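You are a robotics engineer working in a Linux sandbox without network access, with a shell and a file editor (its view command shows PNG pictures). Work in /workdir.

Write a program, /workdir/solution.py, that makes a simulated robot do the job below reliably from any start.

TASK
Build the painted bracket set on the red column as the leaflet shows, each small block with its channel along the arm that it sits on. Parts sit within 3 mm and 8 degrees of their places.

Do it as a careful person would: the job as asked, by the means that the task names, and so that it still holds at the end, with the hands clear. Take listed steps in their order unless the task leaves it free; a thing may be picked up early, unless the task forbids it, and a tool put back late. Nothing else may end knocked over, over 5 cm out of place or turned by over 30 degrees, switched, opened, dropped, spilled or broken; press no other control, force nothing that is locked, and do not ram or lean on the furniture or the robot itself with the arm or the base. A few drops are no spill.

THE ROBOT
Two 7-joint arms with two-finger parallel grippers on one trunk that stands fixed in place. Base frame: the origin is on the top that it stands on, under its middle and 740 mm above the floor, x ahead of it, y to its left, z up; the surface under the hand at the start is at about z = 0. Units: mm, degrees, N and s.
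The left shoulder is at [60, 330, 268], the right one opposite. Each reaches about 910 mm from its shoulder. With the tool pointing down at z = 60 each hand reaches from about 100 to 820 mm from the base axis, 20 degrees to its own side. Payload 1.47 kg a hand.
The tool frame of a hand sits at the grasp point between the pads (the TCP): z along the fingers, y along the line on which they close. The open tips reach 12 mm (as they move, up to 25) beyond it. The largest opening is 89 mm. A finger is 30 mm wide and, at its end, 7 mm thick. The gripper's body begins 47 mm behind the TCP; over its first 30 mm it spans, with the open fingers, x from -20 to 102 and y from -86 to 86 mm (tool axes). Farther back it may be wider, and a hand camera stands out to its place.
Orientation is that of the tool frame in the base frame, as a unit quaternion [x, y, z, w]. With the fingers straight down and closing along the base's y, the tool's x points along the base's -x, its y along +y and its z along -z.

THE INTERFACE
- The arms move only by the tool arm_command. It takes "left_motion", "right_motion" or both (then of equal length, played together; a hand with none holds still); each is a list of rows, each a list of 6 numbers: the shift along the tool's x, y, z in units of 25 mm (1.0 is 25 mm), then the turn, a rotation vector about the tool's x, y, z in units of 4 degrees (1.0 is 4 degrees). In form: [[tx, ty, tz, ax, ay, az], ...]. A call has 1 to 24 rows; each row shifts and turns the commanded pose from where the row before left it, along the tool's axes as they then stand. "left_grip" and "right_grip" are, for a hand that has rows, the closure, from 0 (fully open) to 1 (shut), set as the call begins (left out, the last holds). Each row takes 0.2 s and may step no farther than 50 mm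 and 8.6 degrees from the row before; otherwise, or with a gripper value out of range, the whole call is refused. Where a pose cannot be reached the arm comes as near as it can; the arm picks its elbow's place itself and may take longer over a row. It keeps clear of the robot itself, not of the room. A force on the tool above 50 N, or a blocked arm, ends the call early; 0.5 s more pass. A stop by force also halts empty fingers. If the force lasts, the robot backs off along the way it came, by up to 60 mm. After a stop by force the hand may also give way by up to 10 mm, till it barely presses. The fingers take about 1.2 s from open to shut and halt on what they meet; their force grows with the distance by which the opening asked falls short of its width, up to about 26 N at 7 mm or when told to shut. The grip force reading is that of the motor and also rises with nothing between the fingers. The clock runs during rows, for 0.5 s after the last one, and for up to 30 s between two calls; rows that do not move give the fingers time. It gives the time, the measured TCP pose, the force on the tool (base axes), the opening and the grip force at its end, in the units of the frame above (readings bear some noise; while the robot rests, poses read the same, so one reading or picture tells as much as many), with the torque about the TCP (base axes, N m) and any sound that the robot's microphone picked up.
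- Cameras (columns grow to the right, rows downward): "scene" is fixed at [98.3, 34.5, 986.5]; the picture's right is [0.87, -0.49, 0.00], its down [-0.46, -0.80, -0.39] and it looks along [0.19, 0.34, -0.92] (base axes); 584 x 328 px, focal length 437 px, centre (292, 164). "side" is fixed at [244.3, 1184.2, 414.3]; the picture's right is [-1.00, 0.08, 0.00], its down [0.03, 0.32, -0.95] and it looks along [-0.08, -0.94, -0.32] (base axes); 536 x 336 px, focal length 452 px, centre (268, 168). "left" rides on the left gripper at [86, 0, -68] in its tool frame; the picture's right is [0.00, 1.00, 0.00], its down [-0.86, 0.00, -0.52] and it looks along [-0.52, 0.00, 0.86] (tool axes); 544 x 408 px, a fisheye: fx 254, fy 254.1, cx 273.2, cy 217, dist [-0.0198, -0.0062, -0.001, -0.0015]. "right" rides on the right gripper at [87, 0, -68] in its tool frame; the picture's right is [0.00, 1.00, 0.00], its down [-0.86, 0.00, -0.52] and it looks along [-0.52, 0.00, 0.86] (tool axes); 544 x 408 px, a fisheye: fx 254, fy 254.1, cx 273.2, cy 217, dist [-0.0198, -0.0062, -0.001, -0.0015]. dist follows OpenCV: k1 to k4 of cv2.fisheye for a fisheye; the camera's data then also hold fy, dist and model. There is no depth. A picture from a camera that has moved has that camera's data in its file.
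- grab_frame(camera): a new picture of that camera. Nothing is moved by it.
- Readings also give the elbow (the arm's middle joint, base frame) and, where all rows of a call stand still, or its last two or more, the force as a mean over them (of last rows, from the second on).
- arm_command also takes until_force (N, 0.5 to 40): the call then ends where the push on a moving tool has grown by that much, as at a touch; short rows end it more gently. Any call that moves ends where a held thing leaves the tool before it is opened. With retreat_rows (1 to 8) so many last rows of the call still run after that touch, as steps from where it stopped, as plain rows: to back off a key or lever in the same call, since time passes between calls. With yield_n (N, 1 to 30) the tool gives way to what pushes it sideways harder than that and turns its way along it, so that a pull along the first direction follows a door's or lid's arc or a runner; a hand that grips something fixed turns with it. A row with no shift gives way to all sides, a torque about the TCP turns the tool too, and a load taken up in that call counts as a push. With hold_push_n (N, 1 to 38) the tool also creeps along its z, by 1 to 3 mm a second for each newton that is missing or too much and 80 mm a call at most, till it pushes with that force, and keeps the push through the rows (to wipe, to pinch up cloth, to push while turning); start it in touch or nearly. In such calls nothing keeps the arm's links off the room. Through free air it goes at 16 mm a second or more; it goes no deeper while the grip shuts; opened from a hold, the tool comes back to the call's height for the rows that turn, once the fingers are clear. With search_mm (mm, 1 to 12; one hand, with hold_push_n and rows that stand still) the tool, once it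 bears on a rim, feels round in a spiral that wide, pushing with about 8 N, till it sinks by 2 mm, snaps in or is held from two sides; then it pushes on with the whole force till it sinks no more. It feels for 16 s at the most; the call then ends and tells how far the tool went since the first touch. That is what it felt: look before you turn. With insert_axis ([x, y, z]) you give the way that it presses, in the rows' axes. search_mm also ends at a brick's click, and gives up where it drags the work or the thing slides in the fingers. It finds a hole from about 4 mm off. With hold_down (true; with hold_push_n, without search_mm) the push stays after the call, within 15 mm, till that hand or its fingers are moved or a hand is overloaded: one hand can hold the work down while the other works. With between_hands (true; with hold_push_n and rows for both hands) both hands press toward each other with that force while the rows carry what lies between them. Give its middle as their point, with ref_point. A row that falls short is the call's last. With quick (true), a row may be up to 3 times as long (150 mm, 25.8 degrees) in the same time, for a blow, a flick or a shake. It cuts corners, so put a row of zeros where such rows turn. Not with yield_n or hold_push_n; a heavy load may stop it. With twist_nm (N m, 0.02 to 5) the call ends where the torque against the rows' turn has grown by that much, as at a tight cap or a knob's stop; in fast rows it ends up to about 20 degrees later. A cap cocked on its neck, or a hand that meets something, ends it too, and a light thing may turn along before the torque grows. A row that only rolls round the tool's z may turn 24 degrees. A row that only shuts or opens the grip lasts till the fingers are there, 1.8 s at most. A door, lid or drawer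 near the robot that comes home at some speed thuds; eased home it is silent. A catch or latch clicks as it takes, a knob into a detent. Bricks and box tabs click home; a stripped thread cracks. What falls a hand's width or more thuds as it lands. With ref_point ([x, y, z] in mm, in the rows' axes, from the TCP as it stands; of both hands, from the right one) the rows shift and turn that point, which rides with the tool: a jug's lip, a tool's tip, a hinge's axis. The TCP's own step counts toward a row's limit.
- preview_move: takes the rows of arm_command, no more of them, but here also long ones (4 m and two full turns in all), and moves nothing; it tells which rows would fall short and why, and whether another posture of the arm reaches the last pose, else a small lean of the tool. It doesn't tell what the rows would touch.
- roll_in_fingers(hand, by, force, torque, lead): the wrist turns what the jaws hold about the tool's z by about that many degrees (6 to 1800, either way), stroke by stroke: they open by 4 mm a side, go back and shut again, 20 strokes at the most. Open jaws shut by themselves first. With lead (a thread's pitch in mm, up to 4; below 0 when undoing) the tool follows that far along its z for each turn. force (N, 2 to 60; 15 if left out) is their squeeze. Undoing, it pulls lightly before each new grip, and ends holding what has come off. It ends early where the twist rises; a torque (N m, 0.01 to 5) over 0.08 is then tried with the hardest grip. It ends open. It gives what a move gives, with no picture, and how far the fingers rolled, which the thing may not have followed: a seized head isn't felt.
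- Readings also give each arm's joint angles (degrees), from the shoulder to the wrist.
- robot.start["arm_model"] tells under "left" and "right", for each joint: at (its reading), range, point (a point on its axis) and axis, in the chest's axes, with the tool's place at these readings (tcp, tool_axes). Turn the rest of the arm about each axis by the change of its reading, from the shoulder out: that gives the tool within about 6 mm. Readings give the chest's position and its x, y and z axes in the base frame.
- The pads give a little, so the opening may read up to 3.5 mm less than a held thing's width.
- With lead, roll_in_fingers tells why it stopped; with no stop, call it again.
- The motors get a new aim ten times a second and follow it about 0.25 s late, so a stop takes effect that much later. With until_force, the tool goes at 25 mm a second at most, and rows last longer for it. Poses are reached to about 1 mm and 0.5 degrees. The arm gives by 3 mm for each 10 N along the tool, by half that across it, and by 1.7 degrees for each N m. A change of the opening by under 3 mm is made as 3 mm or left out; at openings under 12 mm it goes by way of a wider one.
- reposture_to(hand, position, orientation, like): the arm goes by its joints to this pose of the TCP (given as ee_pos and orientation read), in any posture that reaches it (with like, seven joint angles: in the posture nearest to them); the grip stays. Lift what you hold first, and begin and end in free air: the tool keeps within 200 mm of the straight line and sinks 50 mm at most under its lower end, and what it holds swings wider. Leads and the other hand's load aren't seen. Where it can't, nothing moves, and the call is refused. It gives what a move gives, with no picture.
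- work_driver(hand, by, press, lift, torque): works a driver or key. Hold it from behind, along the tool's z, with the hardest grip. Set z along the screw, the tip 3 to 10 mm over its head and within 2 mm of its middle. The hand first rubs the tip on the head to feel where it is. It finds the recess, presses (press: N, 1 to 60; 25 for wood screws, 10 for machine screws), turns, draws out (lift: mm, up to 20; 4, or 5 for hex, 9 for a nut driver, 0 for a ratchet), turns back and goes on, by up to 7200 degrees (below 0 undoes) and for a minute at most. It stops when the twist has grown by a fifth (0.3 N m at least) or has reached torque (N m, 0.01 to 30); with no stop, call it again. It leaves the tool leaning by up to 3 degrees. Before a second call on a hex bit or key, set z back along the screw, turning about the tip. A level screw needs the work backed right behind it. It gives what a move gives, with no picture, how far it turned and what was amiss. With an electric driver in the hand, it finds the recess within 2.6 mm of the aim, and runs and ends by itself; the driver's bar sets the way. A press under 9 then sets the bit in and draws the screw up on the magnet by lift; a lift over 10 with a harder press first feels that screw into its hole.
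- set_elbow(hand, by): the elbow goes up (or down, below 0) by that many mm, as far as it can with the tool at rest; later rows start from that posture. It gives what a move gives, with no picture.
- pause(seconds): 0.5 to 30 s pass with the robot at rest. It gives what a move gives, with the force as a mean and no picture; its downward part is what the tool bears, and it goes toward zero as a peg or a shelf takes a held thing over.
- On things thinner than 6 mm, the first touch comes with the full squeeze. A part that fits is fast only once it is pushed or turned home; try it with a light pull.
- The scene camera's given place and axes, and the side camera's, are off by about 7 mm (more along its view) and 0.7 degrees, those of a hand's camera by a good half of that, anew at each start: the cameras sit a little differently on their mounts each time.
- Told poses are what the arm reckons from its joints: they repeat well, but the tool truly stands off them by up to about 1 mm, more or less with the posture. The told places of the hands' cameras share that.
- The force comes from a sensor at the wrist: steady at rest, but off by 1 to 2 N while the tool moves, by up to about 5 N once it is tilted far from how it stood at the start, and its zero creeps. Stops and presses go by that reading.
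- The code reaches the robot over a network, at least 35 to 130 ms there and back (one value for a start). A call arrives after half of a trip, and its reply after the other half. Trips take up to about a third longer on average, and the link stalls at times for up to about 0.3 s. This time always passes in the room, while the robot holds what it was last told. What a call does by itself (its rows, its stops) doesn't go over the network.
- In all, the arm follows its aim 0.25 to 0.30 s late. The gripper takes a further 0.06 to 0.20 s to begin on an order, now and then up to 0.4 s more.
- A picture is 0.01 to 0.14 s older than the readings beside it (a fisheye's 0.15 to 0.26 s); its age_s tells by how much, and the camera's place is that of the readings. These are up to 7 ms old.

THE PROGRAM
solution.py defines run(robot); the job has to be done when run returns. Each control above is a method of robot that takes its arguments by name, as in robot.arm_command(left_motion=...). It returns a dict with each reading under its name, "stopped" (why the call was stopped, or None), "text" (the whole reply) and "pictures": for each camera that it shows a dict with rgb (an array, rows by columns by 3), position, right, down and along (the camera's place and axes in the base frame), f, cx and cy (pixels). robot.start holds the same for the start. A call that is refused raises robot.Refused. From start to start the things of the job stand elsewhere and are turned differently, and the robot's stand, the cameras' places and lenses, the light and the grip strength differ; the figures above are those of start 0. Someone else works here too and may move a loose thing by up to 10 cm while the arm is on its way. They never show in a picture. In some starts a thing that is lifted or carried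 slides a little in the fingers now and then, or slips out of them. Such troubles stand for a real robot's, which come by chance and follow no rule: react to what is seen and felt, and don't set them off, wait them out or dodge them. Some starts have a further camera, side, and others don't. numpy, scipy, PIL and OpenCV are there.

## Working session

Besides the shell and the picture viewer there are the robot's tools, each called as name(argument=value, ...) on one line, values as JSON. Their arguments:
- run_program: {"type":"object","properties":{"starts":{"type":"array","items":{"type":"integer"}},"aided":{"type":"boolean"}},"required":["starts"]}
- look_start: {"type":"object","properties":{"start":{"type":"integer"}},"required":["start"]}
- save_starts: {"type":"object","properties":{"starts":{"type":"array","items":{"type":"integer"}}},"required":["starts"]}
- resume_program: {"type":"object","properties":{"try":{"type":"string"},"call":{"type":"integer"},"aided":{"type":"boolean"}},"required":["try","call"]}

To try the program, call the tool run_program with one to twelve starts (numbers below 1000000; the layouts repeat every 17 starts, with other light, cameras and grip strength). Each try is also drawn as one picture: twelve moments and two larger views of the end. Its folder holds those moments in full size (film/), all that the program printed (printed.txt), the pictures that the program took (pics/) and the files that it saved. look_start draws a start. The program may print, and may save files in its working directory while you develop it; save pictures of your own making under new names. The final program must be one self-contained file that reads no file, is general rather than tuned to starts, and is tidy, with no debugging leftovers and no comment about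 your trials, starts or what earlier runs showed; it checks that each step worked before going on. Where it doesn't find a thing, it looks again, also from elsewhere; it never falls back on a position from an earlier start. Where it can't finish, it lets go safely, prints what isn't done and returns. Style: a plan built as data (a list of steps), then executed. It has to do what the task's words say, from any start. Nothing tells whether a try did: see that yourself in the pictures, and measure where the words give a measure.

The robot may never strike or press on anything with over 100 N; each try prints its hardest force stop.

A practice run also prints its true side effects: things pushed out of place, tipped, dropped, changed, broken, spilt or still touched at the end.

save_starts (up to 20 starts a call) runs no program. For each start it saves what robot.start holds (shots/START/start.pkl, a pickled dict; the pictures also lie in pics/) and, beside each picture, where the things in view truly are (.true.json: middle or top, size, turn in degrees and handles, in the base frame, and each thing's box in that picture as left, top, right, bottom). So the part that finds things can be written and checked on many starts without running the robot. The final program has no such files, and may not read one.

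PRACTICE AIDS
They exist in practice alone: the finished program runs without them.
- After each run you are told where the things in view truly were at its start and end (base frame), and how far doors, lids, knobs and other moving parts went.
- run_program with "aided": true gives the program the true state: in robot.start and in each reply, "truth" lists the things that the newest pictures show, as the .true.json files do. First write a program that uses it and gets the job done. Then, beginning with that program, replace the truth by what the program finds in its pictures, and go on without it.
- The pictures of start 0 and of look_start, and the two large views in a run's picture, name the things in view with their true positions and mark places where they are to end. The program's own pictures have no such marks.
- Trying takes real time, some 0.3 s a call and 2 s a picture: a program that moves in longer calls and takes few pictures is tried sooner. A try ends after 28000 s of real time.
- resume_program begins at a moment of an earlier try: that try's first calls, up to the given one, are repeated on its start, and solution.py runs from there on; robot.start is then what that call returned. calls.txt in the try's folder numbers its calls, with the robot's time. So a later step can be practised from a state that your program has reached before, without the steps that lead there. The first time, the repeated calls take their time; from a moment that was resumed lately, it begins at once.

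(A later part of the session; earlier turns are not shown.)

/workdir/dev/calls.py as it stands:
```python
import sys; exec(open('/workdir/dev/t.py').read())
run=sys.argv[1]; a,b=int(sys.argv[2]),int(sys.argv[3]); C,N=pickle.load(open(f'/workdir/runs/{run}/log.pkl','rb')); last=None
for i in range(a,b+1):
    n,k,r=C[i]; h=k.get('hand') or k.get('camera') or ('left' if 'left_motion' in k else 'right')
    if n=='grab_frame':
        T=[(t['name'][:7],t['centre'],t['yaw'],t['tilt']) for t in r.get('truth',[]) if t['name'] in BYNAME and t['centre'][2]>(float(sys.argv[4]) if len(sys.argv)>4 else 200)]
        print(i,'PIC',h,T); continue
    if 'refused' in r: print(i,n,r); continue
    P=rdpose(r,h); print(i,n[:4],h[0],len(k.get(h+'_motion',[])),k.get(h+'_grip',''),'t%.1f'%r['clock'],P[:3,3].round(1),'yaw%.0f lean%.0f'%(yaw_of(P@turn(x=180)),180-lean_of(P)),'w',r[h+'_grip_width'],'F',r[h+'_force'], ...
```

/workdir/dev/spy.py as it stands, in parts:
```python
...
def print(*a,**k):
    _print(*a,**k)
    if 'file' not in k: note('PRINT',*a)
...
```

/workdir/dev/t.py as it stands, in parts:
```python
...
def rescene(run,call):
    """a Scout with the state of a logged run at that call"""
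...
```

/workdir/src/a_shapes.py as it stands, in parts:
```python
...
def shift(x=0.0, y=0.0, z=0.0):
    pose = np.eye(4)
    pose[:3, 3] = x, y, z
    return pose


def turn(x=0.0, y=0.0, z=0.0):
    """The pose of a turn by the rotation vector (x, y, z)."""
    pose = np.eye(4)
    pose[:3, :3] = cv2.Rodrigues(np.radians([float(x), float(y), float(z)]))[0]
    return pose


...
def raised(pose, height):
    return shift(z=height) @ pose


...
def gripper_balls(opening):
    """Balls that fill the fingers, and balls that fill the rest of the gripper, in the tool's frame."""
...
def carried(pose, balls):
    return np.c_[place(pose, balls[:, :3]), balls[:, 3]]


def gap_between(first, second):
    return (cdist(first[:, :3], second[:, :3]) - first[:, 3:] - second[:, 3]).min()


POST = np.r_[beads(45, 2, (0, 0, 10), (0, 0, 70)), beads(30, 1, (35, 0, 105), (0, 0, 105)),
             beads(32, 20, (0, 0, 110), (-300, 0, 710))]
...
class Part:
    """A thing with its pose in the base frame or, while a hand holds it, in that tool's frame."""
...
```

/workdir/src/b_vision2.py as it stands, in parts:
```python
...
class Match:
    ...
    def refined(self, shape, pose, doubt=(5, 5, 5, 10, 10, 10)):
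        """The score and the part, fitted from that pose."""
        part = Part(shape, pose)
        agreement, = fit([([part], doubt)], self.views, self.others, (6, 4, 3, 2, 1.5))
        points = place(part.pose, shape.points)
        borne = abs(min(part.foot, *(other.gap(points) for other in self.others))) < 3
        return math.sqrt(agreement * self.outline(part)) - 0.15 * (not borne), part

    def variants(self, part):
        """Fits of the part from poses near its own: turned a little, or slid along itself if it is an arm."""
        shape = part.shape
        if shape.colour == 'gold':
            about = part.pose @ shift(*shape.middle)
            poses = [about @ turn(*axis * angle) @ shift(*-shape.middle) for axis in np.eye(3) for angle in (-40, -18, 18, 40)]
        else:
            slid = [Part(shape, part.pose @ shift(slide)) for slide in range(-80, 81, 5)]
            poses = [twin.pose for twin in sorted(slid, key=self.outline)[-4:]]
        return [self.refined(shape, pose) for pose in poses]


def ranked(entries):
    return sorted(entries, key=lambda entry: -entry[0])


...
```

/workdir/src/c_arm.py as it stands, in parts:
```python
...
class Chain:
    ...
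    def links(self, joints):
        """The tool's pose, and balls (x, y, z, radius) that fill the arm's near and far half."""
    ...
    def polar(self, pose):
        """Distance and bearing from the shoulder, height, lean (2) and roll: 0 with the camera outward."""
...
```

```bash
cd /workdir; python3 - <<'EOF'
p='/workdir/src/b_vision2.py'; s=open(p).read()
a=s.index("    def variants("); b=s.index("def ranked(")
s=s[:a]+'''    def variants(self, part):
        """Fits of the part from poses near its own: turned a little and, if it is an arm, slid along itself."""
        shape, compact = part.shape, part.shape.colour == 'gold'
        twins = [Part(shape, part.pose @ shift(*shape.middle) @ turn(*axis * angle) @ shift(*-shape.middle))
                 for axis in np.eye(3) for angle in ((-40, -18, 18, 40) if compact else (-6, 6))]
        poses = [raised(twin.pose, part.foot - twin.foot) for twin in twins]
        if not compact:
            slid = [Part(shape, part.pose @ shift(slide)) for slide in range(-80, 81, 5)]
            poses += [twin.pose for twin in sorted(slid, key=self.outline)[-4:]]
        return [self.refined(shape, pose) for pose in poses]


'''+s[b:]
open(p,'w').write(s)
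EOF
sed -i "s/test('023_start3',.*/test('023_start3',(501,601,719,1133))/" /tmp/f4.py; export OMP_NUM_THREADS=1; python3 /tmp/f4.py 1 > /tmp/o1 2>&1 &
python3 dev/calls.py 023_start9 411 422
cat > /tmp/r3.py <<'EOF'
exec(open('/workdir/dev/t.py').read())
B,S,V,C,N=rescene('023_start9',415); A=B.arms[1]; L=B.arms[0]
k=C[416][1]; print(k, A.readings['right_joint angles'], A.chain.limits)
j0=np.array(A.readings['right_joint angles']); j1=np.array(k['like'])
tl,nl,fl=L.chain.links(L.readings['left_joint angles'])
for s in np.linspace(0,1,6):
    tool,near,far=A.chain.links(j0+(j1-j0)*s); mv=np.vstack([carried(tool,b) for b in gripper_balls(26)]+[far])
    print(tool[:3,3],A.chain.polar(tool),gap_between(mv,np.r_[nl,fl]),gap_between(mv,POST))
EOF
python3 /tmp/r3.py; wait; cat /tmp/o1
```

```text
411 arm_ r 1 1.0 t615.2 [195.5 104.2  29.2] yaw19 lean0 w 26.0 F [0.4, -0.3, -0.5] 
412 arm_ r 2  t616.2 [195.3 104.1  37.6] yaw19 lean0 w 26.0 F [0.6, 0.0, -0.9] 
413 arm_ r 3  t617.5 [196.  103.7  74.4] yaw19 lean0 w 26.0 F [0.5, -0.3, -1.0] 
414 arm_ r 3  t619.0 [195.8 103.2 173.2] yaw19 lean0 w 26.0 F [0.3, -0.3, -1.5] 
415 repo r 0  t620.7 [234.6 118.3 173.6] yaw85 lean22 w 26.0 F [0.5, -0.1, -1.1] 
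416 reposture_to {'refused': 'it found no way there; nothing moved'}
417 arm_ r 1 1.0 t621.8 [234.7 118.3 173.5] yaw85 lean22 w 26.0 F [0.6, -0.3, -1.0] 
418 arm_ r 2  t622.8 [234.9 118.3 183.4] yaw85 lean22 w 26.0 F [0.6, -0.3, -1.0] 
419 arm_ r 1  t623.8 [234.8 118.3 183.2] yaw85 lean22 w 26.0 F [0.5, -0.4, -1.0] 
420 repo r 0  t626.0 [228.6 110.  183.4] yaw-3 lean11 w 26.0 F [0.9, -0.3, -0.8] 
421 repo r 0  t628.5 [221.6 100.5 183.7] yaw-90 lean0 w 26.0 F [0.7, -0.2, -1.0] 
422 arm_ r 5  t630.1 [222.1 101.   79.2] yaw-90 lean0 w 26.0 F [0.5, -0.1, -0.9] 
{'hand': 'right', 'position': [276.5276308297013, 128.90372142068554, 173.26756489424844], 'orientation': [0.24075632073907138, 0.8980011255319073, 0.35564442642544736, 0.09564211687393732], 'like': [55.09852733420692, 1.4137293081973927, 0.0, 134.21427725466535, -111.18884664040114, -3.5267275050078806, 17.66017057223705]} [73.5, 4.3, 3.6, 123.5, -27.7, 52.9, 9.2] [[-175.  175.]
 [-116.  118.]
 [-175.  175.]
 [  -3.  181.]
 [-175.  175.]
 [ -95.  178.]
 [-175.  175.]]
[234.34 118.31 173.22] [481.11  68.75 173.22  21.65   0.38  16.18] 52.54922976705231 168.3692495057458
[285.56 142.71 191.21] [523.86  64.5  191.21  32.08  -5.77  28.95] 68.69638782984279 200.02845631095732
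[311.08 161.16 205.44] [551.71  62.93 205.44  40.53  -8.14  42.17] 67.83418477423061 209.95209832133332
[313.82 168.65 208.36] [559.62  63.03 208.36  45.87  -6.91  56.23] 66.37923902536284 203.2109304467565
[299.85 159.43 196.92] [545.14  63.9  196.92  46.91  -3.45  70.82] 81.59557236378092 201.1644696386731
[276.64 128.64 173.2 ] [507.32  64.72 173.2   43.2    0.04  85.24] 125.23386040151578 176.05215017180842
023_start3 501 old 0.33 lump [383.33 130.29  13.73] -> 0.63 long blue arm err [ 1.29 -0.65  4.79] 85 84 30
023_start3 501 old 0.33 lump [435.38 181.55  11.38] -> 0.86 short blue arm err [ 0.23 -0.17  0.54] 90 90 41
023_start3 601 old 0.35 lump [379.96 119.2   11.49] -> 0.82 long blue arm err [-0.47 -0.49  0.29] 84 84 31
023_start3 601 old 0.35 lump [433.03 183.58  11.85] -> 0.87 short blue arm err [ 0.26 -0.16  0.78] 91 90 44
023_start3 719 old 0.42 lump [381.89 124.52  14.59] -> 0.69 long blue arm err [ 0.27 -0.71  2.59] 80 84 33
023_start3 719 old 0.42 lump [434.63 181.96  11.23] -> 0.85 short blue arm err [ 0.37 -0.21  0.76] 91 90 45
023_start3 1133 old 0.51 lump [149.42  -0.48  13.98] -> 0.93 cap block err [-0.16 -0.33 -0.01] 63 63 23
```

```bash
cd /workdir && ls && wc -l src/*.py && cat dev/build.sh && cat src/a_shapes.py src/a_z_plan.py
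```

```text
dev
pics
runs
shots
solution.py
src
start0
v
  272 src/a_shapes.py
   31 src/a_z_plan.py
  200 src/b_vision.py
  314 src/b_vision2.py
  212 src/c_arm.py
  292 src/d_scene.py
  536 src/e_job.py
 1857 total
#!/bin/bash
# build.sh [final | extra files...]
cd /workdir
if [ "$1" = final ]; then cat src/*.py | grep -v '#D$' > solution.py; else cat src/*.py dev/spy.py "$@" > solution.py; fi
python3 -m py_compile solution.py && wc -l solution.py; rm -rf __pycache__
"""Builds the painted bracket set on the red column, part by part as the leaflet shows.

Parts are found by colour, located by fitting their edges in the hand cameras' pictures, and
set in place by feel. Lengths are in mm, angles in degrees, forces in N; poses are 4x4 matrices.
"""
import itertools
import math
from collections import Counter, namedtuple
from contextlib import contextmanager, suppress
from functools import cached_property, lru_cache

import cv2
import numpy as np
from scipy import ndimage
from scipy.spatial import ConvexHull
from scipy.spatial.distance import cdist
from scipy.spatial.transform import Rotation


# ---------------------------------------------------------------- poses

def shift(x=0.0, y=0.0, z=0.0):
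    pose = np.eye(4)
    pose[:3, 3] = x, y, z
    return pose


def turn(x=0.0, y=0.0, z=0.0):
    """The pose of a turn by the rotation vector (x, y, z)."""
    pose = np.eye(4)
    pose[:3, :3] = cv2.Rodrigues(np.radians([float(x), float(y), float(z)]))[0]
    return pose


def inverse(pose):
    out = np.eye(4)
    out[:3, :3] = pose[:3, :3].T
    out[:3, 3] = -pose[:3, 3] @ pose[:3, :3]
    return out


def place(pose, points):
    return np.asarray(points, float) @ pose[:3, :3].T + pose[:3, 3]


def rotation_of(pose):
    return Rotation.from_matrix(pose[:3, :3]).as_rotvec(degrees=True)


def yaw_of(pose):
    return math.degrees(math.atan2(pose[1, 0] - pose[0, 1], pose[0, 0] + pose[1, 1]))


def lean_of(pose):
    return math.degrees(math.acos(np.clip(pose[2, 2], -1, 1)))


def wrap(angle, period=360.0):
    return (angle + period / 2) % period - period / 2


def norm(vectors):
    return np.linalg.norm(vectors, axis=-1)


def nudged(pose, step):
    """The pose shifted by step[:3] and turned about its origin by step[3:], in its parent's axes."""
    out = turn(*step[3:]) @ pose
    out[:3, 3] = pose[:3, 3] + step[:3]
    return out


def difference(pose, origin):
    """The step that nudges origin onto pose."""
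    return np.r_[pose[:3, 3] - origin[:3, 3], rotation_of(pose @ inverse(origin))]


def raised(pose, height):
    return shift(z=height) @ pose


def backed(pose, distance):
    return pose @ shift(z=-distance)


FINGERS_DOWN = np.diag([-1.0, 1.0, -1.0, 1.0])


# ---------------------------------------------------------------- shapes

def box(xs, ys, zs):
    return np.array(list(itertools.product(xs, ys, zs)), float)


def taper(low, high, z0, z1, x=0.0, sides=4):
    """A regular frustum with the half widths low at z0 and high at z1."""
    angles = (np.arange(sides) + 0.5) * 2 * np.pi / sides
    ring = np.c_[np.cos(angles), np.sin(angles)] / np.cos(np.pi / sides)
    return np.r_[np.c_[ring * low + (x, 0), [z0] * sides], np.c_[ring * high + (x, 0), [z1] * sides]]


class Solid:
    """A union of convex pieces, each given by its corners."""

    def __init__(self, pieces):
        self.pieces = pieces
        self.faces = []
        for corners in pieces:
            planes = ConvexHull(corners).equations
            self.faces.append(planes[np.unique(planes.round(4), axis=0, return_index=True)[1]])
        self.corners = np.vstack(pieces)
        self.low, self.high = self.corners.min(0), self.corners.max(0)
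        self.middle = (self.low + self.high) / 2
        self.radius = norm(self.corners - self.middle).max()

    def distance(self, points):
        """A lower bound of each point's distance from the solid; below 0 inside."""
        return np.min([(points @ f[:, :3].T + f[:, 3]).max(-1) for f in self.faces], axis=0)

    def hides(self, eye, points):
        rays = eye - points
        length = norm(rays)
        rays = rays / length[:, None]
        hidden = np.zeros(len(points), bool)
        near = np.flatnonzero(norm(np.cross(self.middle - points, rays)) < self.radius)
        for faces in self.faces if len(near) else ():
            slope = rays[near] @ faces[:, :3].T + 1e-12
            reach = -(points[near] @ faces[:, :3].T + faces[:, 3] + 0.02) / slope
            enter = np.where(slope < 0, reach, 0).max(1).clip(0)
            leave = np.minimum(np.where(slope > 0, reach, np.inf).min(1), length[near])
            hidden[near] |= leave > enter + 0.05
        return hidden


class Shape(Solid):
    """A solid with sample points along its true edges; turned by `period` it looks the same."""

    def __init__(self, name, colour, period, pieces, smooth=()):
        super().__init__([*pieces, *smooth])
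        self.name, self.colour, self.period = name, colour, period
        points, tangents = [], []
        for corners, faces in zip(pieces, self.faces):
            on = np.abs(corners @ faces[:, :3].T + faces[:, 3]) < 1e-3
            for i, j in itertools.combinations(range(len(corners)), 2):
                if (on[i] & on[j]).sum() >= 2:
                    edge = corners[j] - corners[i]
                    count = max(1, round(norm(edge) / 2))
                    points += [corners[i] + edge * (k + 0.5) / count for k in range(count)]
                    tangents += [edge / norm(edge)] * count
        points, tangents = np.array(points), np.array(tangents)
        first = np.cross(tangents, (0.31, 0.53, 0.79))
        first /= norm(first)[:, None]
        angles = (np.arange(48)[:, None] + 0.37) * np.pi / 24
        ring = first[:, None] * np.cos(angles) + np.cross(tangents, first)[:, None] * np.sin(angles)
        filled = (self.distance(points[:, None] + 0.05 * ring) < 0).mean(1)
        sharp = (np.abs(filled - 0.5) > 0.09) & (filled < 0.9)
        self.points, self.tangents = points[sharp], tangents[sharp]


def block_shape(name, period, half, height, ears, boss=()):
    """A gold block: a flared foot, a slab and, beside the channels, ears over the given spans."""
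    fifth = height / 5
    return Shape(name, 'gold', period, [
        taper(0.73 * half, 0.81 * half, 0, fifth), taper(0.81 * half, half, fifth, 2 * fifth),
        taper(half, half, 2 * fifth, 3 * fifth), *boss, *(box(xs, ys, (3 * fifth, height)) for xs, ys in ears)])


def arm_shape(name, colour, peg, foot):
    """Green arms have their notch on top, blue ones below; long ones stand on a foot."""
    end, top = peg + 14, foot + 26
    notch = [(9.4, top)] if colour == 'blue' else [(10.9, top), (9.4, top - 1.5)]
    outline = [(9.4, foot), (end - 27, foot), (end - 15, foot + 2), (end - 7, foot + 6),
               (end - 2, foot + 11.5), (end, foot + 17), (end, top), *notch]
    stand = [(9.4, 0), (32, 0), (35, 5), (35, foot), (9.4, foot)]
    web = (foot + 13, top) if colour == 'blue' else (0 if foot else 5, foot + 13)
    pieces = [box((-9.4, 9.4), (-9, 9), web)]
    for side in (-1, 1):
        for profile in [outline, stand] if foot else [outline]:
            pieces.append(np.array([(side * x, y, z) for x, z in profile for y in (-9, 9)], float))
        pieces.append(taper(3.5, 3.5, top, top + 6.5, side * peg))
    return Shape(name, colour, 180, pieces)


TENON = Shape('tenon', 'gold', 90, [np.r_[taper(7, 7, 125.2, 135.2), taper(5.8, 5.8, 135.2, 137.3)[4:]]])
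COLUMN = Shape('column', 'red', 90, [taper(64.8, 64.8, 2, 35.2), TENON.corners, taper(24, 22, 116, 125.2, sides=32)],
               smooth=[taper(24, 24, 35.2, 116, sides=32), taper(36, 36, 35.2, 45, sides=16)])
CAP = block_shape('cap block', 90, 27.9, 35, itertools.product([(9.4, 27.9), (-9.4, -27.9)], repeat=2),
                  [taper(8, 8, 21, 25.7)])
BLOCK = block_shape('small block', 180, 14.95, 21, [((-14.95, 14.95), (9.4 * s, 14.95 * s)) for s in (-1, 1)])
SHORT_GREEN = arm_shape('short green arm', 'green', 50, 0)
SHORT_BLUE = arm_shape('short blue arm', 'blue', 50, 0)
LONG_GREEN = arm_shape('long green arm', 'green', 90, 12.5)
LONG_BLUE = arm_shape('long blue arm', 'blue', 90, 12.5)


def finger_reach(opening):
    """How far the tips reach beyond the TCP: the fingers swing on 55 mm links."""
    return math.sqrt(55 ** 2 - (opening / 2 - 9) ** 2) - 30


def gripper_pieces(opening):
    """Fingers, knuckles, body and camera, in the tool's frame."""
    tip, half = finger_reach(opening), opening / 2
    pieces = []
    for side in (-1, 1):
        pieces.append(np.r_[box((-15.5, 15.5), (side * half, side * (half + 7.5)), (tip,)),
                            box((-15.5, 15.5), (side * half, side * (half + 15)), (tip - 42,))])
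    for side in (-1, 1):
        pieces.append(np.r_[box((-19, 19), (side * half, side * (half + 25)), (tip - 36,)),
                            box((-19, 19), (side * half, side * (half + 42)), (tip - 62, tip - 85))])
    return pieces + [box((-38, 38), (-56, 56), (-150, -60))]


def beads(radius, count, *corners):
    """Balls (x, y, z, radius) along a line through the corners, count to each stretch."""
    corners = np.array(corners, float)
    share = np.arange(count)[:, None] / count
    middles = np.vstack([a + share * (b - a) for a, b in zip(corners, corners[1:])] + [corners[-1]])
    return np.c_[middles, np.full(len(middles), radius)]


@lru_cache
def gripper_balls(opening):
    """Balls that fill the fingers, and balls that fill the rest of the gripper, in the tool's frame."""
    tip, half = finger_reach(opening), opening / 2
    fingers, body = [], [beads(40, 2, (0, -16, -100), (0, 16, -100)), beads(40, 1, (0, 0, -130), (0, 0, -150)),
                         beads(20, 1, (86, 0, -70), (86, 0, -78)), beads(12, 3, (75, 0, -98), (40, 0, -135)),
                         beads(20, 1, (-34, 0, -100), (-34, 0, -125))]
    for side in (-1, 1):
        for x in (-11, -4, 4, 11):
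            fingers.append(beads(4, 3, (x, side * (half + 3.5), tip - 4), (x, side * (half + 7), tip - 24)))
        for x in (-6, 6):
            fingers.append(beads(10, 1, (x, side * (half + 9), tip - 34), (x, side * (half + 16), tip - 46)))
        body.append(beads(20, 2, (0, side * (half + 20), tip - 68), (0, side * 32, -85)))
    return np.vstack(fingers), np.vstack(body)


def carried(pose, balls):
    return np.c_[place(pose, balls[:, :3]), balls[:, 3]]


def gap_between(first, second):
    return (cdist(first[:, :3], second[:, :3]) - first[:, 3:] - second[:, 3]).min()


POST = np.r_[beads(45, 2, (0, 0, 10), (0, 0, 70)), beads(30, 1, (35, 0, 105), (0, 0, 105)),
             beads(32, 20, (0, 0, 110), (-300, 0, 710))]
NEAR_EDGE, FAR_EDGE = -50, 725  # the depth of the table; a wall may stand behind it


class Part:
    """A thing with its pose in the base frame or, while a hand holds it, in that tool's frame."""

    def __init__(self, shape, pose, holder=None):
        self.shape, self.pose, self.holder = shape, pose, holder

    @property
    def middle(self):
        return place(self.pose, self.shape.middle)

    @property
    def foot(self):
        return place(self.pose, self.shape.corners)[:, 2].min()

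    @property
    def standing(self):
        """Whether it stands upright on the table."""
        return self.holder is None and lean_of(self.pose) < 4 and abs(self.pose[2, 3]) < 3

    def gap(self, points, radii=0.0):
        """How near the points, or balls round them, come to the part."""
        return (self.shape.distance(place(inverse(self.pose), points)) - radii).min()


# ---------------------------------------------------------------- the plan

# A fitting: from how high over its seat a part may meet its guides, the lowest height at which
# it can be caught on them, and how hard it may be pushed without tipping what is built.
Fitting = namedtuple('Fitting', 'rim ledge push')
ON_PEG = Fitting(7, 5.2, 1.6)

# A step: which part, its place in the column's frame, and the parts that guide it there.
Step = namedtuple('Step', 'name shape place guides fitting')
ACROSS = turn(z=90)
PLAN = [
    Step('cap block', CAP, shift(z=125.2), ['column'], Fitting(12, 9, 5)),
    Step('short green arm', SHORT_GREEN, shift(z=146.2), ['cap block'], Fitting(14, 5.2, 3)),
    Step('short blue arm', SHORT_BLUE, ACROSS @ shift(z=146.2), ['cap block', 'short green arm'], Fitting(26, 10, 3)),
    Step('lower block 1', BLOCK, shift(50, 0, 172.2), ['short green arm'], ON_PEG),
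    Step('lower block 2', BLOCK, shift(-50, 0, 172.2), ['short green arm'], ON_PEG),
    Step('lower block 3', BLOCK, ACROSS @ shift(50, 0, 172.2), ['short blue arm'], ON_PEG),
    Step('lower block 4', BLOCK, ACROSS @ shift(-50, 0, 172.2), ['short blue arm'], ON_PEG),
    Step('long green arm', LONG_GREEN, shift(z=172.2), ['lower block 1', 'lower block 2'], Fitting(9, 8, 3)),
    Step('long blue arm', LONG_BLUE, ACROSS @ shift(z=172.2), ['lower block 3', 'lower block 4', 'long green arm'],
         Fitting(38, 8, 3)),
    Step('upper block 1', BLOCK, shift(90, 0, 210.7), ['long green arm'], ON_PEG),
    Step('upper block 2', BLOCK, shift(-90, 0, 210.7), ['long green arm'], ON_PEG),
    Step('upper block 3', BLOCK, ACROSS @ shift(90, 0, 210.7), ['long blue arm'], ON_PEG),
    Step('upper block 4', BLOCK, ACROSS @ shift(-90, 0, 210.7), ['long blue arm'], ON_PEG),
]
PLACES = {'column': np.eye(4), **{step.name: step.place for step in PLAN}}
KIT = (CAP, LONG_GREEN, LONG_BLUE, SHORT_GREEN, SHORT_BLUE, BLOCK)
TRIES = 12
```

```bash
cd /workdir && cat src/e_job.py
```

```text
# ---------------------------------------------------------------- keeping track of things

# Where each hand looks from: distance and bearing from its shoulder, and the camera's side.
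LOOKOUTS = [(400, 65, -100), (400, 25, 100), (540, 15, 0), (420, -15, -100), (560, -30, 0), (400, -50, 100)]
MORE_LOOKOUTS = [(320, -60, -60), (540, -50, 110), (300, -10, 30), (560, -5, -110), (300, 35, -40), (520, 50, 110)]
PLAY = np.array([0.2, 0.2, 0.5, 0, 0, 0.3])


def nearest(poses, pose):
    return min(poses, key=lambda other: norm(difference(other, pose)))


class Scout:
    """Moves the arms over the table and keeps the scene in line with what their cameras show."""

    def __init__(self, robot):
        readings = dict(robot.start)
        self.arms = [Arm(robot, name, readings) for name in ('left', 'right')]
        self.scene = Scene(self.arms)

    def travel(self, arm, goal):
        """Brings a hand to the goal on a clear way, once the other one is at rest."""
        scene, other = self.scene, self.scene.other(arm)
        if other.space is other.resting_space and norm(difference(other.aim, other.rest)) > 10 and goal is not arm.rest:
            self.travel(other, other.rest)
        change = difference(goal, arm.aim)
        if norm(change[:3]) > 120 or norm(change[3:]) > 25 or any(
                scene.passing_risk(arm, pose, 1) == math.inf for pose in line(arm.aim, goal, 20)):
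            vias = scene.route(arm, goal, arm.opening, scene.load(arm))
            if vias is None and scene.way_up(arm, goal, 380, arm.opening, scene.load(arm))[1] is not None:
                self.untwist(arm)
                vias = scene.route(arm, goal, arm.opening, scene.load(arm))
            if vias is None:
                raise Trouble(f'the {arm.name} arm has no clear way')
            arm.move(vias[0])
            for via in vias[1:]:
                arm.swing(via)
        arm.move(goal, 25)

    def untwist(self, arm):
        """Feels its way up out of a posture from which no clear way is known, and takes a plain one there."""
        note('untwist', arm.name, arm.chain.polar(arm.aim))  #D
        arm.play(line(arm.aim, self.scene.way_out(arm), 10), until_force=6)
        distance, bearing, height, _, _, roll = arm.chain.polar(arm.aim)
        plain = [np.clip(distance, 320, 480), np.clip(bearing, -70, 70), 380, 0, 0, np.clip(roll, -90, 90)]
        if height > 300:
            arm.swing(arm.chain.from_polar(plain))

    def pictures(self, arm, pose):
        """Two pictures from different places, the last one from the pose."""
        heading = yaw_of(pose @ turn(x=180))
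        sides = [shift(*place(turn(z=heading + direction), (60, 0, height))) @ pose
                 for height in (5, 40) for direction in (180, 135, -135, 90, -90, 0)]
        risks = [self.scene.passing_risk(arm, side, 6) + 0.2 * rank for rank, side in enumerate(sides)]
        views = []
        for stand in ([sides[np.argmin(risks)]] if min(risks) < math.inf else []) + [pose]:
            self.travel(arm, stand)
            views.append(arm.look())
        return views

    def survey(self, lookouts):
        """Pictures of the whole table by both hands."""
        views = []
        for arm, (distance, bearing, roll) in itertools.product(self.arms, lookouts):
            with suppress(Trouble):
                self.travel(arm, arm.chain.from_polar([distance, bearing * arm.side, 340, 0, 0, roll * arm.side]))
                views.append(arm.look())
        return views

    def look_around(self, point, height, arm=None):
        """Pictures from over the point, with the camera on different sides."""
        arm = arm or min(self.arms, key=lambda arm: abs(arm.chain.polar(shift(*point))[0] - 400))
        distance, bearing = arm.chain.polar(shift(*point))[:2]
        views = []
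        for roll in (-110, 0, 110):
            for up, out in itertools.product((0, 50, 100, 150, 220), (0, -90, 90)):
                pose = arm.chain.from_polar([np.clip(distance + out, 250, 600), bearing, height + up, 0, 0, roll])
                if self.scene.passing_risk(arm, pose, 25) < 1:
                    with suppress(Trouble):
                        self.travel(arm, pose)
                        views.append(arm.look())
                    break
        return views

    def prepare(self):
        """Finds the column and the parts, maps the free room and calibrates the hand cameras."""
        scene, views = self.scene, []
        for arm in self.arms:
            arm.move(raised(arm.aim, max(0, 350 - arm.aim[2, 3])))
            self.travel(arm, arm.rest)
        for lookouts in (LOOKOUTS, MORE_LOOKOUTS):
            views += self.survey(lookouts)
            calibrate([Part(shape, lying(shape, spot)) for shape in KIT for spot in spots(views, shape, TABLE, 700)],
                      views, (10, 8, 6, 4, 3, 2))
            for column in discover(COLUMN, 1, views, [], TABLE, 750):
                column.pose = nearest(alike(COLUMN, column.pose), shift(*column.pose[:3, 3]) @ ACROSS)
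                scene.built, scene.loose = {'column': column}, []
                for shape in KIT:
                    scene.loose += discover(shape, self.missing(shape), views, scene.parts, column.middle, 520)
            if scene.built and not any(map(self.missing, KIT)):
                break
        if not scene.built:
            raise Trouble('the column is not in sight')
        scene.map_room(views)
        for arm in self.arms[::-1]:
            views += self.look_around(scene.column.middle, 190, arm)
        agreement = calibrate(scene.parts, views, (3, 2, 1.5, 1.5))
        self.update(views, scene.parts)
        self.find_missing(views, scene.column.middle, None)
        note('prepare', agreement, [arm.mount for arm in self.arms], len(scene.loose), len(views))  #D
        scene.map_room(views)

    def missing(self, shape):
        return sum(step.shape is shape for step in PLAN) - sum(part.shape is shape for part in self.scene.parts)

    def goal_of(self, step):
        """Where the step's part fits into its guides, drawn toward its true place as far as the play allows."""
        guides = [(self.scene.built[name], PLACES[name]) for name in step.guides]
        planned = np.vstack([place(pose, part.shape.corners) for part, pose in guides])
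        actual = np.vstack([place(part.pose, part.shape.corners) for part, _ in guides])
        a, b = ((points - points.mean(0))[:, :2] @ (1, 1j) for points in (planned, actual))
        frame = shift(*actual.mean(0)) @ turn(z=np.angle(np.vdot(a, b), deg=True)) @ shift(*-planned.mean(0))
        goal = frame @ step.place
        return nudged(goal, difference(self.scene.column.pose @ step.place, goal).clip(-PLAY, PLAY))

    def sits(self, part, step):
        """Whether the part is at the place of that step."""
        error = difference(nearest(alike(part.shape, part.pose), self.goal_of(step)), self.goal_of(step))
        return part.shape is step.shape and norm(error[:3]) < 2.5 and norm(error[3:]) < 6

    def confirm(self, part, views):
        """Fits a loose part anew. Tells whether the views show it about where it was."""
        doubt = ON_TABLE if part.standing else (3, 3, 2, 3, 3, 3)
        agreement, fitted = best_fit(part.shape, [part.pose], views, self.scene.besides(part), doubt, COARSE)
        note('confirm', part.shape.name, agreement, fitted and difference(fitted.pose, part.pose))  #D
        if agreement > SURE:
            part.pose = fitted.pose
        return agreement > SURE

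    def showing(self, part, views):
        """The nearest views in which little of the part is hidden."""
        corners, others = place(part.pose, part.shape.corners), self.scene.besides(part)
        clear = [view for view in views if view.shows(corners, others).mean() > 0.6]
        return nearest_views(clear, part.middle, 4)

    def update(self, views, parts):
        """Fits those of the parts anew that are loose, and forgets the ones that are no longer there."""
        scene = self.scene
        for part in [part for part in parts if part in scene.loose and part.holder is None]:
            showing = self.showing(part, views)
            if showing and not self.confirm(part, showing) and painted_share(part, showing, scene.parts) < 0.7:
                scene.loose.remove(part)

    def verify(self, step, views):
        """Measures a built part and forgets it if it is gone or off its place. Tells whether it is there."""
        scene, part, goal = self.scene, self.scene.built[step.name], self.goal_of(step)
        others, rim = scene.besides(part), step.fitting.rim
        fitted = Part(part.shape, part.pose)
        agreement, = fit([([fitted], (1, 1, 1, 1, 1, 1))], views, others, (3, 2, 1.5, 1.5))
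        first = agreement  #D
        if agreement < 0.75:
            poses = [raised(goal, height) @ turn(y=pitch) for height in (0, rim / 2, rim) for pitch in (0, -8, 8)]
            rival, twin = best_fit(part.shape, poses, views, others, (3, 3, 3, 5, 5, 4), COARSE)
            if rival > max(agreement + 0.1, SURE):
                agreement, fitted = rival, twin
        note('after', step.name, first, agreement, painted_share(fitted, views, others), difference(fitted.pose, goal), 'to column', difference(inverse(scene.column.pose @ step.place) @ fitted.pose, np.eye(4)))  #D
        if agreement > 0.4 and self.sits(fitted, step) and painted_share(fitted, views, others) > 0.7:
            part.pose = fitted.pose
        else:
            del scene.built[step.name]
        return step.name in scene.built

    def inspect(self, views):
        """Verifies what is built from the top down, as far as it takes to find parts in their places."""
        built = self.scene.built
        for step in reversed(PLAN):
            if step.name in built and not any(step.name in upper.guides for upper in PLAN if upper.name in built):
                showing = self.showing(built[step.name], views)
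                if showing:
                    self.verify(step, showing)

    def follow_column(self, views):
        """Fits the column, with what is built on it, anew. Tells whether the views show it about where it was."""
        built = list(self.scene.built.values())
        fitted = [Part(part.shape, part.pose) for part in built]
        agreement, = fit([(fitted, (3, 3, 1, 0.05, 0.05, 2))], views, self.scene.loose)
        note('column', agreement, difference(fitted[0].pose, built[0].pose))  #D
        if agreement > SURE:
            for part, twin in zip(built, fitted):
                part.pose = twin.pose
        return agreement > SURE

    def find_column(self):
        """Looks for the column, which may have been moved with all that is built on it. Returns the views."""
        scene = self.scene
        views = self.look_around(scene.column.middle, 310)
        for lookouts in ((), LOOKOUTS):
            views += self.survey(lookouts)
            if self.follow_column(nearest_views(views, scene.column.middle, 3)):
                return views
            for found in discover(COLUMN, 1, views, [], scene.column.middle, 200):
                change = nearest(alike(COLUMN, found.pose), scene.column.pose) @ inverse(scene.column.pose)
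                for part in scene.built.values():
                    part.pose = change @ part.pose
                self.follow_column(nearest_views(views, scene.column.middle, 3))
                return views
        raise Trouble('the column is not in sight')

    def adopt(self, part):
        """Counts a part that was found as built, if it sits in a place that is due, or else as loose."""
        scene = self.scene
        for step in PLAN:
            if step.name not in scene.built and set(step.guides) <= set(scene.built) and self.sits(part, step):
                part.pose = nearest(alike(part.shape, part.pose), self.goal_of(step))
                scene.built[step.name] = part
                return
        scene.loose.append(part)

    def find_missing(self, views, point, room):
        """Takes a close look at each lump of stray paint, high ones and those near the point first."""
        scene = self.scene
        lumps = [lump for colour in HUES if any(self.missing(shape) for shape in KIT if shape.colour == colour)
                 for lump in clouds(views, colour, scene.parts, room, scene.column.middle, 600, 6.0)]
        for lump in sorted(lumps, key=lambda lump: norm(lump.middle[:2] - point[:2]) - 3 * lump.top):
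            shapes = [shape for shape in KIT if shape.colour == lump.colour and self.missing(shape)]
            if shapes and all(part.gap(lump.middle) > 0 for part in scene.parts if part.shape.colour == lump.colour):
                close = nearest_views(self.look_around(lump.middle, lump.top + 50) + views, lump.middle, 6)
                finer = clouds(close, lump.colour, scene.parts, room, lump.middle, 130, 4.0)
                lump = min([other for other in finer if norm(other.middle - lump.middle) < 45] or [lump],
                           key=lambda other: norm(other.middle - lump.middle))
                agreement, part = any_pose(shapes, lump, close, scene.parts)
                note('lump', lump.colour, lump.middle, lump.top, agreement, part and (part.shape.name, part.middle, lean_of(part.pose), part.foot, part.standing))  #D
                note_near(self.arms[0], lump.middle)  #D
                if agreement > 0.6:
                    self.adopt(part)

    def search(self, point, whole=True):
        """Looks round the point and over the column, and then farther till the place of each part is known."""
        views = self.look_around(point, 310)
        if whole:
            views += self.find_column()
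            self.inspect(views)
        for lookouts in ((), LOOKOUTS, MORE_LOOKOUTS):
            views += self.survey(lookouts)
            self.update(views, self.scene.parts)
            self.find_missing(views, point, None if lookouts is MORE_LOOKOUTS else self.scene.room)
            if not any(map(self.missing, KIT)):
                break
        note_all(self.arms[0], self.scene)  #D


# ---------------------------------------------------------------- building

# Where a part is tried when it does not go in at once: toward the camera and across.
FEELERS = [[(0, 0), (-1.2, 0), (1.2, 0), (0, 1.1), (0, -1.1)],
           [(0, 0), (-2.4, 0), (2.4, 0), (-1.2, 1.1), (-1.2, -1.1), (1.2, 1.1), (1.2, -1.1), (-3.6, 0), (3.6, 0)]]


class Builder(Scout):
    """Carries out the steps of the plan."""

    def __init__(self, robot):
        super().__init__(robot)
        self.arm, self.grip, self.weighed = self.arms[0], None, set()

    def sight(self, part):
        """Brings the open hand over a part, and makes sure of its place and of what lies round it."""
        scene = self.scene
        for _ in range(3):
            expected = part.pose
            views = self.pictures(self.arm, backed(part.pose @ self.grip.hold, 40))
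            if not self.confirm(part, views):
                scene.loose.remove(part)
                raise Trouble(f'the {part.shape.name} is no longer in its place')
            if norm(difference(part.pose, expected)) < 8:
                break
        known = len(scene.loose)
        self.update(views, [other for other in scene.besides(part) if norm(other.middle - part.middle) < 170])
        if len(scene.loose) < known:
            raise Trouble(f'something near the {part.shape.name} is no longer in its place')

    def grasp(self, choice):
        """Closes the fingers on the chosen part."""
        scene, part, arm, grip = self.scene, choice.part, choice.arm, choice.grip
        self.arm, self.grip = arm, grip
        scene.failures.append(part.pose @ grip.hold)
        arm.grip(grip.opening)
        self.sight(part)
        pose = part.pose @ grip.hold
        if scene.work_risk(arm, pose, grip.opening, [part]) == math.inf:
            raise Trouble(f'the {part.shape.name} cannot be gripped that way')
        arm.move(backed(pose, 30), 10)
        arm.go(line(arm.aim, pose, 5) + [pose], until_force=10)
        arm.grip(0)
        note('gripped', arm.opening, difference(arm.pose, pose))  #D
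        if not self.holding():
            raise Trouble(f'the fingers did not close on the {part.shape.name}')
        scene.failures.pop()
        meant = inverse(grip.hold)
        part.pose = nudged(meant, difference(inverse(arm.pose) @ part.pose, meant) * BETWEEN_PADS)
        part.holder = arm

    def holding(self):
        return abs(self.arm.opening - self.grip.width) < 4

    def take(self, choice):
        """Grips the chosen part and lifts it."""
        rise = 8 if choice.part.foot < 100 else 40
        self.grasp(choice)
        self.arm.move(raised(self.arm.aim, rise), 4)
        self.arm.move(backed(self.arm.aim, 37), 13)

    def hand_over(self):
        """Passes the held part to the other hand, which can set it down nearer to upright."""
        scene, giver, grip, part = self.scene, self.arm, self.grip, self.scene.load(self.arm)
        choice, held = scene.meeting(giver, grip), part.pose
        note('meeting', choice.cost, choice.part.middle, giver.chain.polar(choice.part.pose @ grip.hold), choice.arm.chain.polar(choice.part.pose @ choice.grip.hold))  #D
        self.travel(giver, choice.part.pose @ inverse(held))
        part.pose, part.holder = giver.pose @ held, None
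        with giver.staying(), suppress(Trouble):
            self.grasp(choice._replace(part=part))
        if part.holder is None:
            note('handover failed')  #D
            self.arm, self.grip, part.pose, part.holder = giver, grip, held, giver
            scene.loose = [part, *(other for other in scene.loose if other is not part)]
        leaver = scene.other(self.arm)
        with self.arm.staying():
            leaver.grip(45)
            leaver.move(backed(leaver.aim, 70), 10)
            self.travel(leaver, leaver.rest)

    def check_hold(self, views):
        """Fits the held part anew, as it may have slid or turned between the pads."""
        part = self.scene.load(self.arm)
        others = self.scene.besides(part)
        best = Part(part.shape, part.pose, self.arm)
        agreement, = fit([([best], (2, 0.7, 0.1, 0.3, 0.1, 0.4))], views, others)
        first, steady = agreement, best  #D
        needed = agreement + 0.15
        for x, z, pitch in itertools.product((0, -4, 4, -9, 9, -14, 14), (0, 4), (0, -7, 7)) if needed < 1 else ():
            slid = Part(part.shape, shift(x, 0, z + 20) @ turn(y=pitch) @ shift(z=-20) @ part.pose, self.arm)
            rival, = fit([([slid], (4, 0.4, 3, 0.2, 5, 0.3))], views, others, COARSE[1:])
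            if rival > max(needed, agreement):
                agreement, best = rival, slid
        note('hold', first, agreement, 'steady' if best is steady else 'SLID', difference(best.pose, part.pose))  #D
        if agreement < SURE or not self.holding():
            raise Trouble(f'the {part.shape.name} does not sit in the fingers as it should')
        part.pose, self.grip = best.pose, self.grip._replace(hold=inverse(best.pose))
        note_held(self.arm, part)  #D

    def let_go(self):
        arm, part = self.arm, self.scene.load(self.arm)
        part.pose, part.holder = arm.pose @ part.pose, None
        arm.grip(self.grip.width + OPEN_TO_LEAVE)
        arm.move(backed(arm.aim, 10), 5)
        arm.move(backed(arm.aim, 35), 12)

    def set_down(self, rest):
        """Sets the held part on the table in that pose. One that is left to tip over is no longer known."""
        arm, part = self.arm, self.scene.load(self.arm)
        pose = rest @ inverse(part.pose)
        self.travel(arm, raised(backed(pose, 30), 20))
        arm.move(raised(pose, 16), 10)
        arm.rise_to(pose[2, 3] - 6, 2, until_force=5)
        self.let_go()
        part.pose = rest
        if not part.standing:
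            self.scene.loose.remove(part)

    def line_up(self, step):
        """Brings the held part over its place and measures both by sight. Returns the part's goal."""
        scene, arm, part = self.scene, self.arm, self.scene.load(self.arm)
        for _ in range(3):
            risk, goal = scene.best_hold(arm, alike(part.shape, self.goal_of(step)), self.grip)
            if risk == math.inf:
                break
            views = self.pictures(arm, raised(goal @ inverse(part.pose), step.fitting.rim + 25))
            self.check_hold(views)
            if not self.follow_column(views):
                self.find_column()
                continue
            guides = [([scene.built[name]], (0.6, 0.6, 0.3, 0.1, 0.1, 1)) for name in step.guides]
            agreement = fit(guides, views, scene.parts, (2, 1.5, 1.5))
            note('guides', agreement)  #D
            goal = nearest(alike(part.shape, self.goal_of(step)), goal)
            if scene.best_hold(arm, [raised(goal, 1)], self.grip)[0] < math.inf:
                return goal
        raise Trouble(f'the {step.name} cannot be lined up with its place')

    def lower(self, fitting, goal, feelers):
        """Lowers the held part by feel, at and around its goal. Tells whether it went in."""
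        arm, (rim, ledge, push) = self.arm, fitting
        pose = goal @ inverse(self.scene.load(arm).pose)
        heading, seat = turn(z=yaw_of(pose @ turn(x=180))), pose[2, 3]
        arm.go(line(arm.aim, raised(pose, rim + 5), 4), until_force=6)
        for along, across in feelers:
            arm.settle(shift(*place(heading, (along, across, rim + 3))) @ pose)
            bears = arm.feel_down(seat + ledge + 2.5, seat - 5, push)
            note('down', (along, across), difference(arm.pose, pose), arm.readings[arm.name + '_force'], bears)  #D
            if not self.holding():
                raise Trouble('the part slipped out of the fingers')
            if bears and arm.pose[2, 3] < seat + ledge / 2:
                arm.move(raised(arm.aim, 1.2))
                return True
            arm.rise_to(seat + rim + 4, 3)
            if not bears:
                break
        arm.move(raised(pose, rim + 25), 6)
        return False

    def seat(self, step):
        """Fits the held part into its place, lets go and checks that it sits there."""
        scene, arm, part = self.scene, self.arm, self.scene.load(self.arm)
        if not any(self.lower(step.fitting, self.line_up(step), feelers) for feelers in FEELERS):
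            raise Trouble(f'the {step.name} does not go in')
        self.let_go()
        scene.loose.remove(part)
        part.pose = nearest(alike(part.shape, part.pose), self.goal_of(step))
        scene.built[step.name] = part
        if not self.verify(step, self.pictures(arm, arm.aim)):
            raise Trouble(f'the {step.name} does not sit in its place')
        note_truth(arm, scene)  #D

    def put_aside(self):
        """Sets the held part down where it can still be reached when it is due."""
        with self.scene.foreseeing(self.scene.load(self.arm).shape) as goal:
            rest = self.scene.clearing(self.arm, self.grip, goal)
        self.set_down(rest)

    def clear_up(self):
        """Brings each part that lies askew, or on what is built, back onto its foot on the table."""
        scene = self.scene
        for _ in range(TRIES):
            astray = sorted((part for part in scene.loose if not part.standing), key=lambda part: -part.middle[2])
            choice = scene.choose(astray, None)
            if not choice:
                return
            note('===== rescue', choice.part.shape.name, choice.arm.name, round(choice.cost, 1), choice.part.middle, lean_of(choice.part.pose), lean_of(choice.grip.rest), choice.arm.chain.polar(choice.part.pose @ choice.grip.hold))  #D
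            self.take(choice)
            if choice.part.shape.colour != 'gold' and lean_of(self.grip.rest) > 45:
                self.hand_over()
            self.put_aside()
            self.search(choice.part.middle, whole=False)

    def make_room(self):
        """Moves aside each part that would be hard to reach once more is built."""
        scene = self.scene
        for part in [part for part in scene.loose if part not in self.weighed and part.standing]:
            with scene.foreseeing(part.shape) as goal:
                later = scene.choose([part], goal)
            choice = scene.choose([part], goal, later.cost - 5.5 if later else math.inf)
            if choice:
                note('===== aside', part.shape.name, choice.arm.name, round(choice.cost, 1), later and later.cost, part.pose[:3, 3], choice.arm.chain.polar(part.pose @ choice.grip.hold))  #D
                self.take(choice)
                self.put_aside()
            self.weighed.add(part)

    def carry_out(self, step):
        """Brings a part of the step's kind to its place, or to where it can be taken there."""
        scene, goal = self.scene, self.goal_of(step)
        candidates = sorted((part for part in scene.loose if part.shape is step.shape and part.standing),
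                            key=lambda part: norm(part.middle[:2] - scene.column.middle[:2]))
        choice = scene.choose(candidates, goal)
        if not choice:
            raise Trouble(f'no {step.shape.name} is within reach')
        note('=====', step.name, choice.arm.name, round(choice.cost, 1), choice.direct, choice.part.pose[:3, 3], choice.arm.chain.polar(choice.part.pose @ choice.grip.hold))  #D
        self.take(choice)
        if choice.direct:
            self.seat(step)
        else:
            self.set_down(scene.clearing(self.arm, self.grip, goal))

    def empty_hand(self):
        """Sets down what the hand still holds, opens it and draws it back."""
        arm, part = self.arm, self.scene.load(self.arm)
        if part:
            arm.grip(0)
            if self.holding():
                arm.move(raised(arm.aim, 10), 5)
                self.put_aside()
                return
            self.scene.loose.remove(part)
        if self.grip:
            arm.grip(max(arm.opening, self.grip.opening))
            arm.play(line(arm.aim, backed(arm.aim, 30), 10))

    def undone(self, plan):
        return [step for step in plan if step.name not in self.scene.built]

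    def execute(self, plan):
        """Works on the first step that is not done, till all are; after a setback it looks round first."""
        tries, setback = Counter(), False
        while self.undone(plan):
            due = self.undone(plan)[0].name
            tries[due] += 1
            if tries[due] > TRIES:
                raise Trouble(f'the {due} could not be set in its place')
            try:
                if setback:
                    point = self.arm.pose[:3, 3]
                    self.empty_hand()
                    self.search(point)
                setback = False
                self.clear_up()
                self.make_room()
                for step in self.undone(plan)[:1]:
                    self.carry_out(step)
                if not self.undone(plan):
                    self.inspect(self.find_column())
                    setback = True
            except Trouble as trouble:
                print(f'Setback at the {due}: {trouble}')
                setback = True

    def stand_back(self):
        """Lets go of what is still held and brings both hands clear."""
        with suppress(Trouble):
            if self.scene.load(self.arm):
                self.empty_hand()
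        for arm in self.arms:
            with suppress(Trouble):
                self.travel(arm, arm.rest)


def run(robot):
    builder = Builder(robot)
    try:
        builder.prepare()
        builder.execute(PLAN)
    except Trouble as trouble:
        print(f'Giving up: {trouble}')
    builder.stand_back()
    undone = [step.name for step in builder.undone(PLAN)]
    print(f'Not done: {", ".join(undone)}' if undone else 'The bracket set is built.')
```

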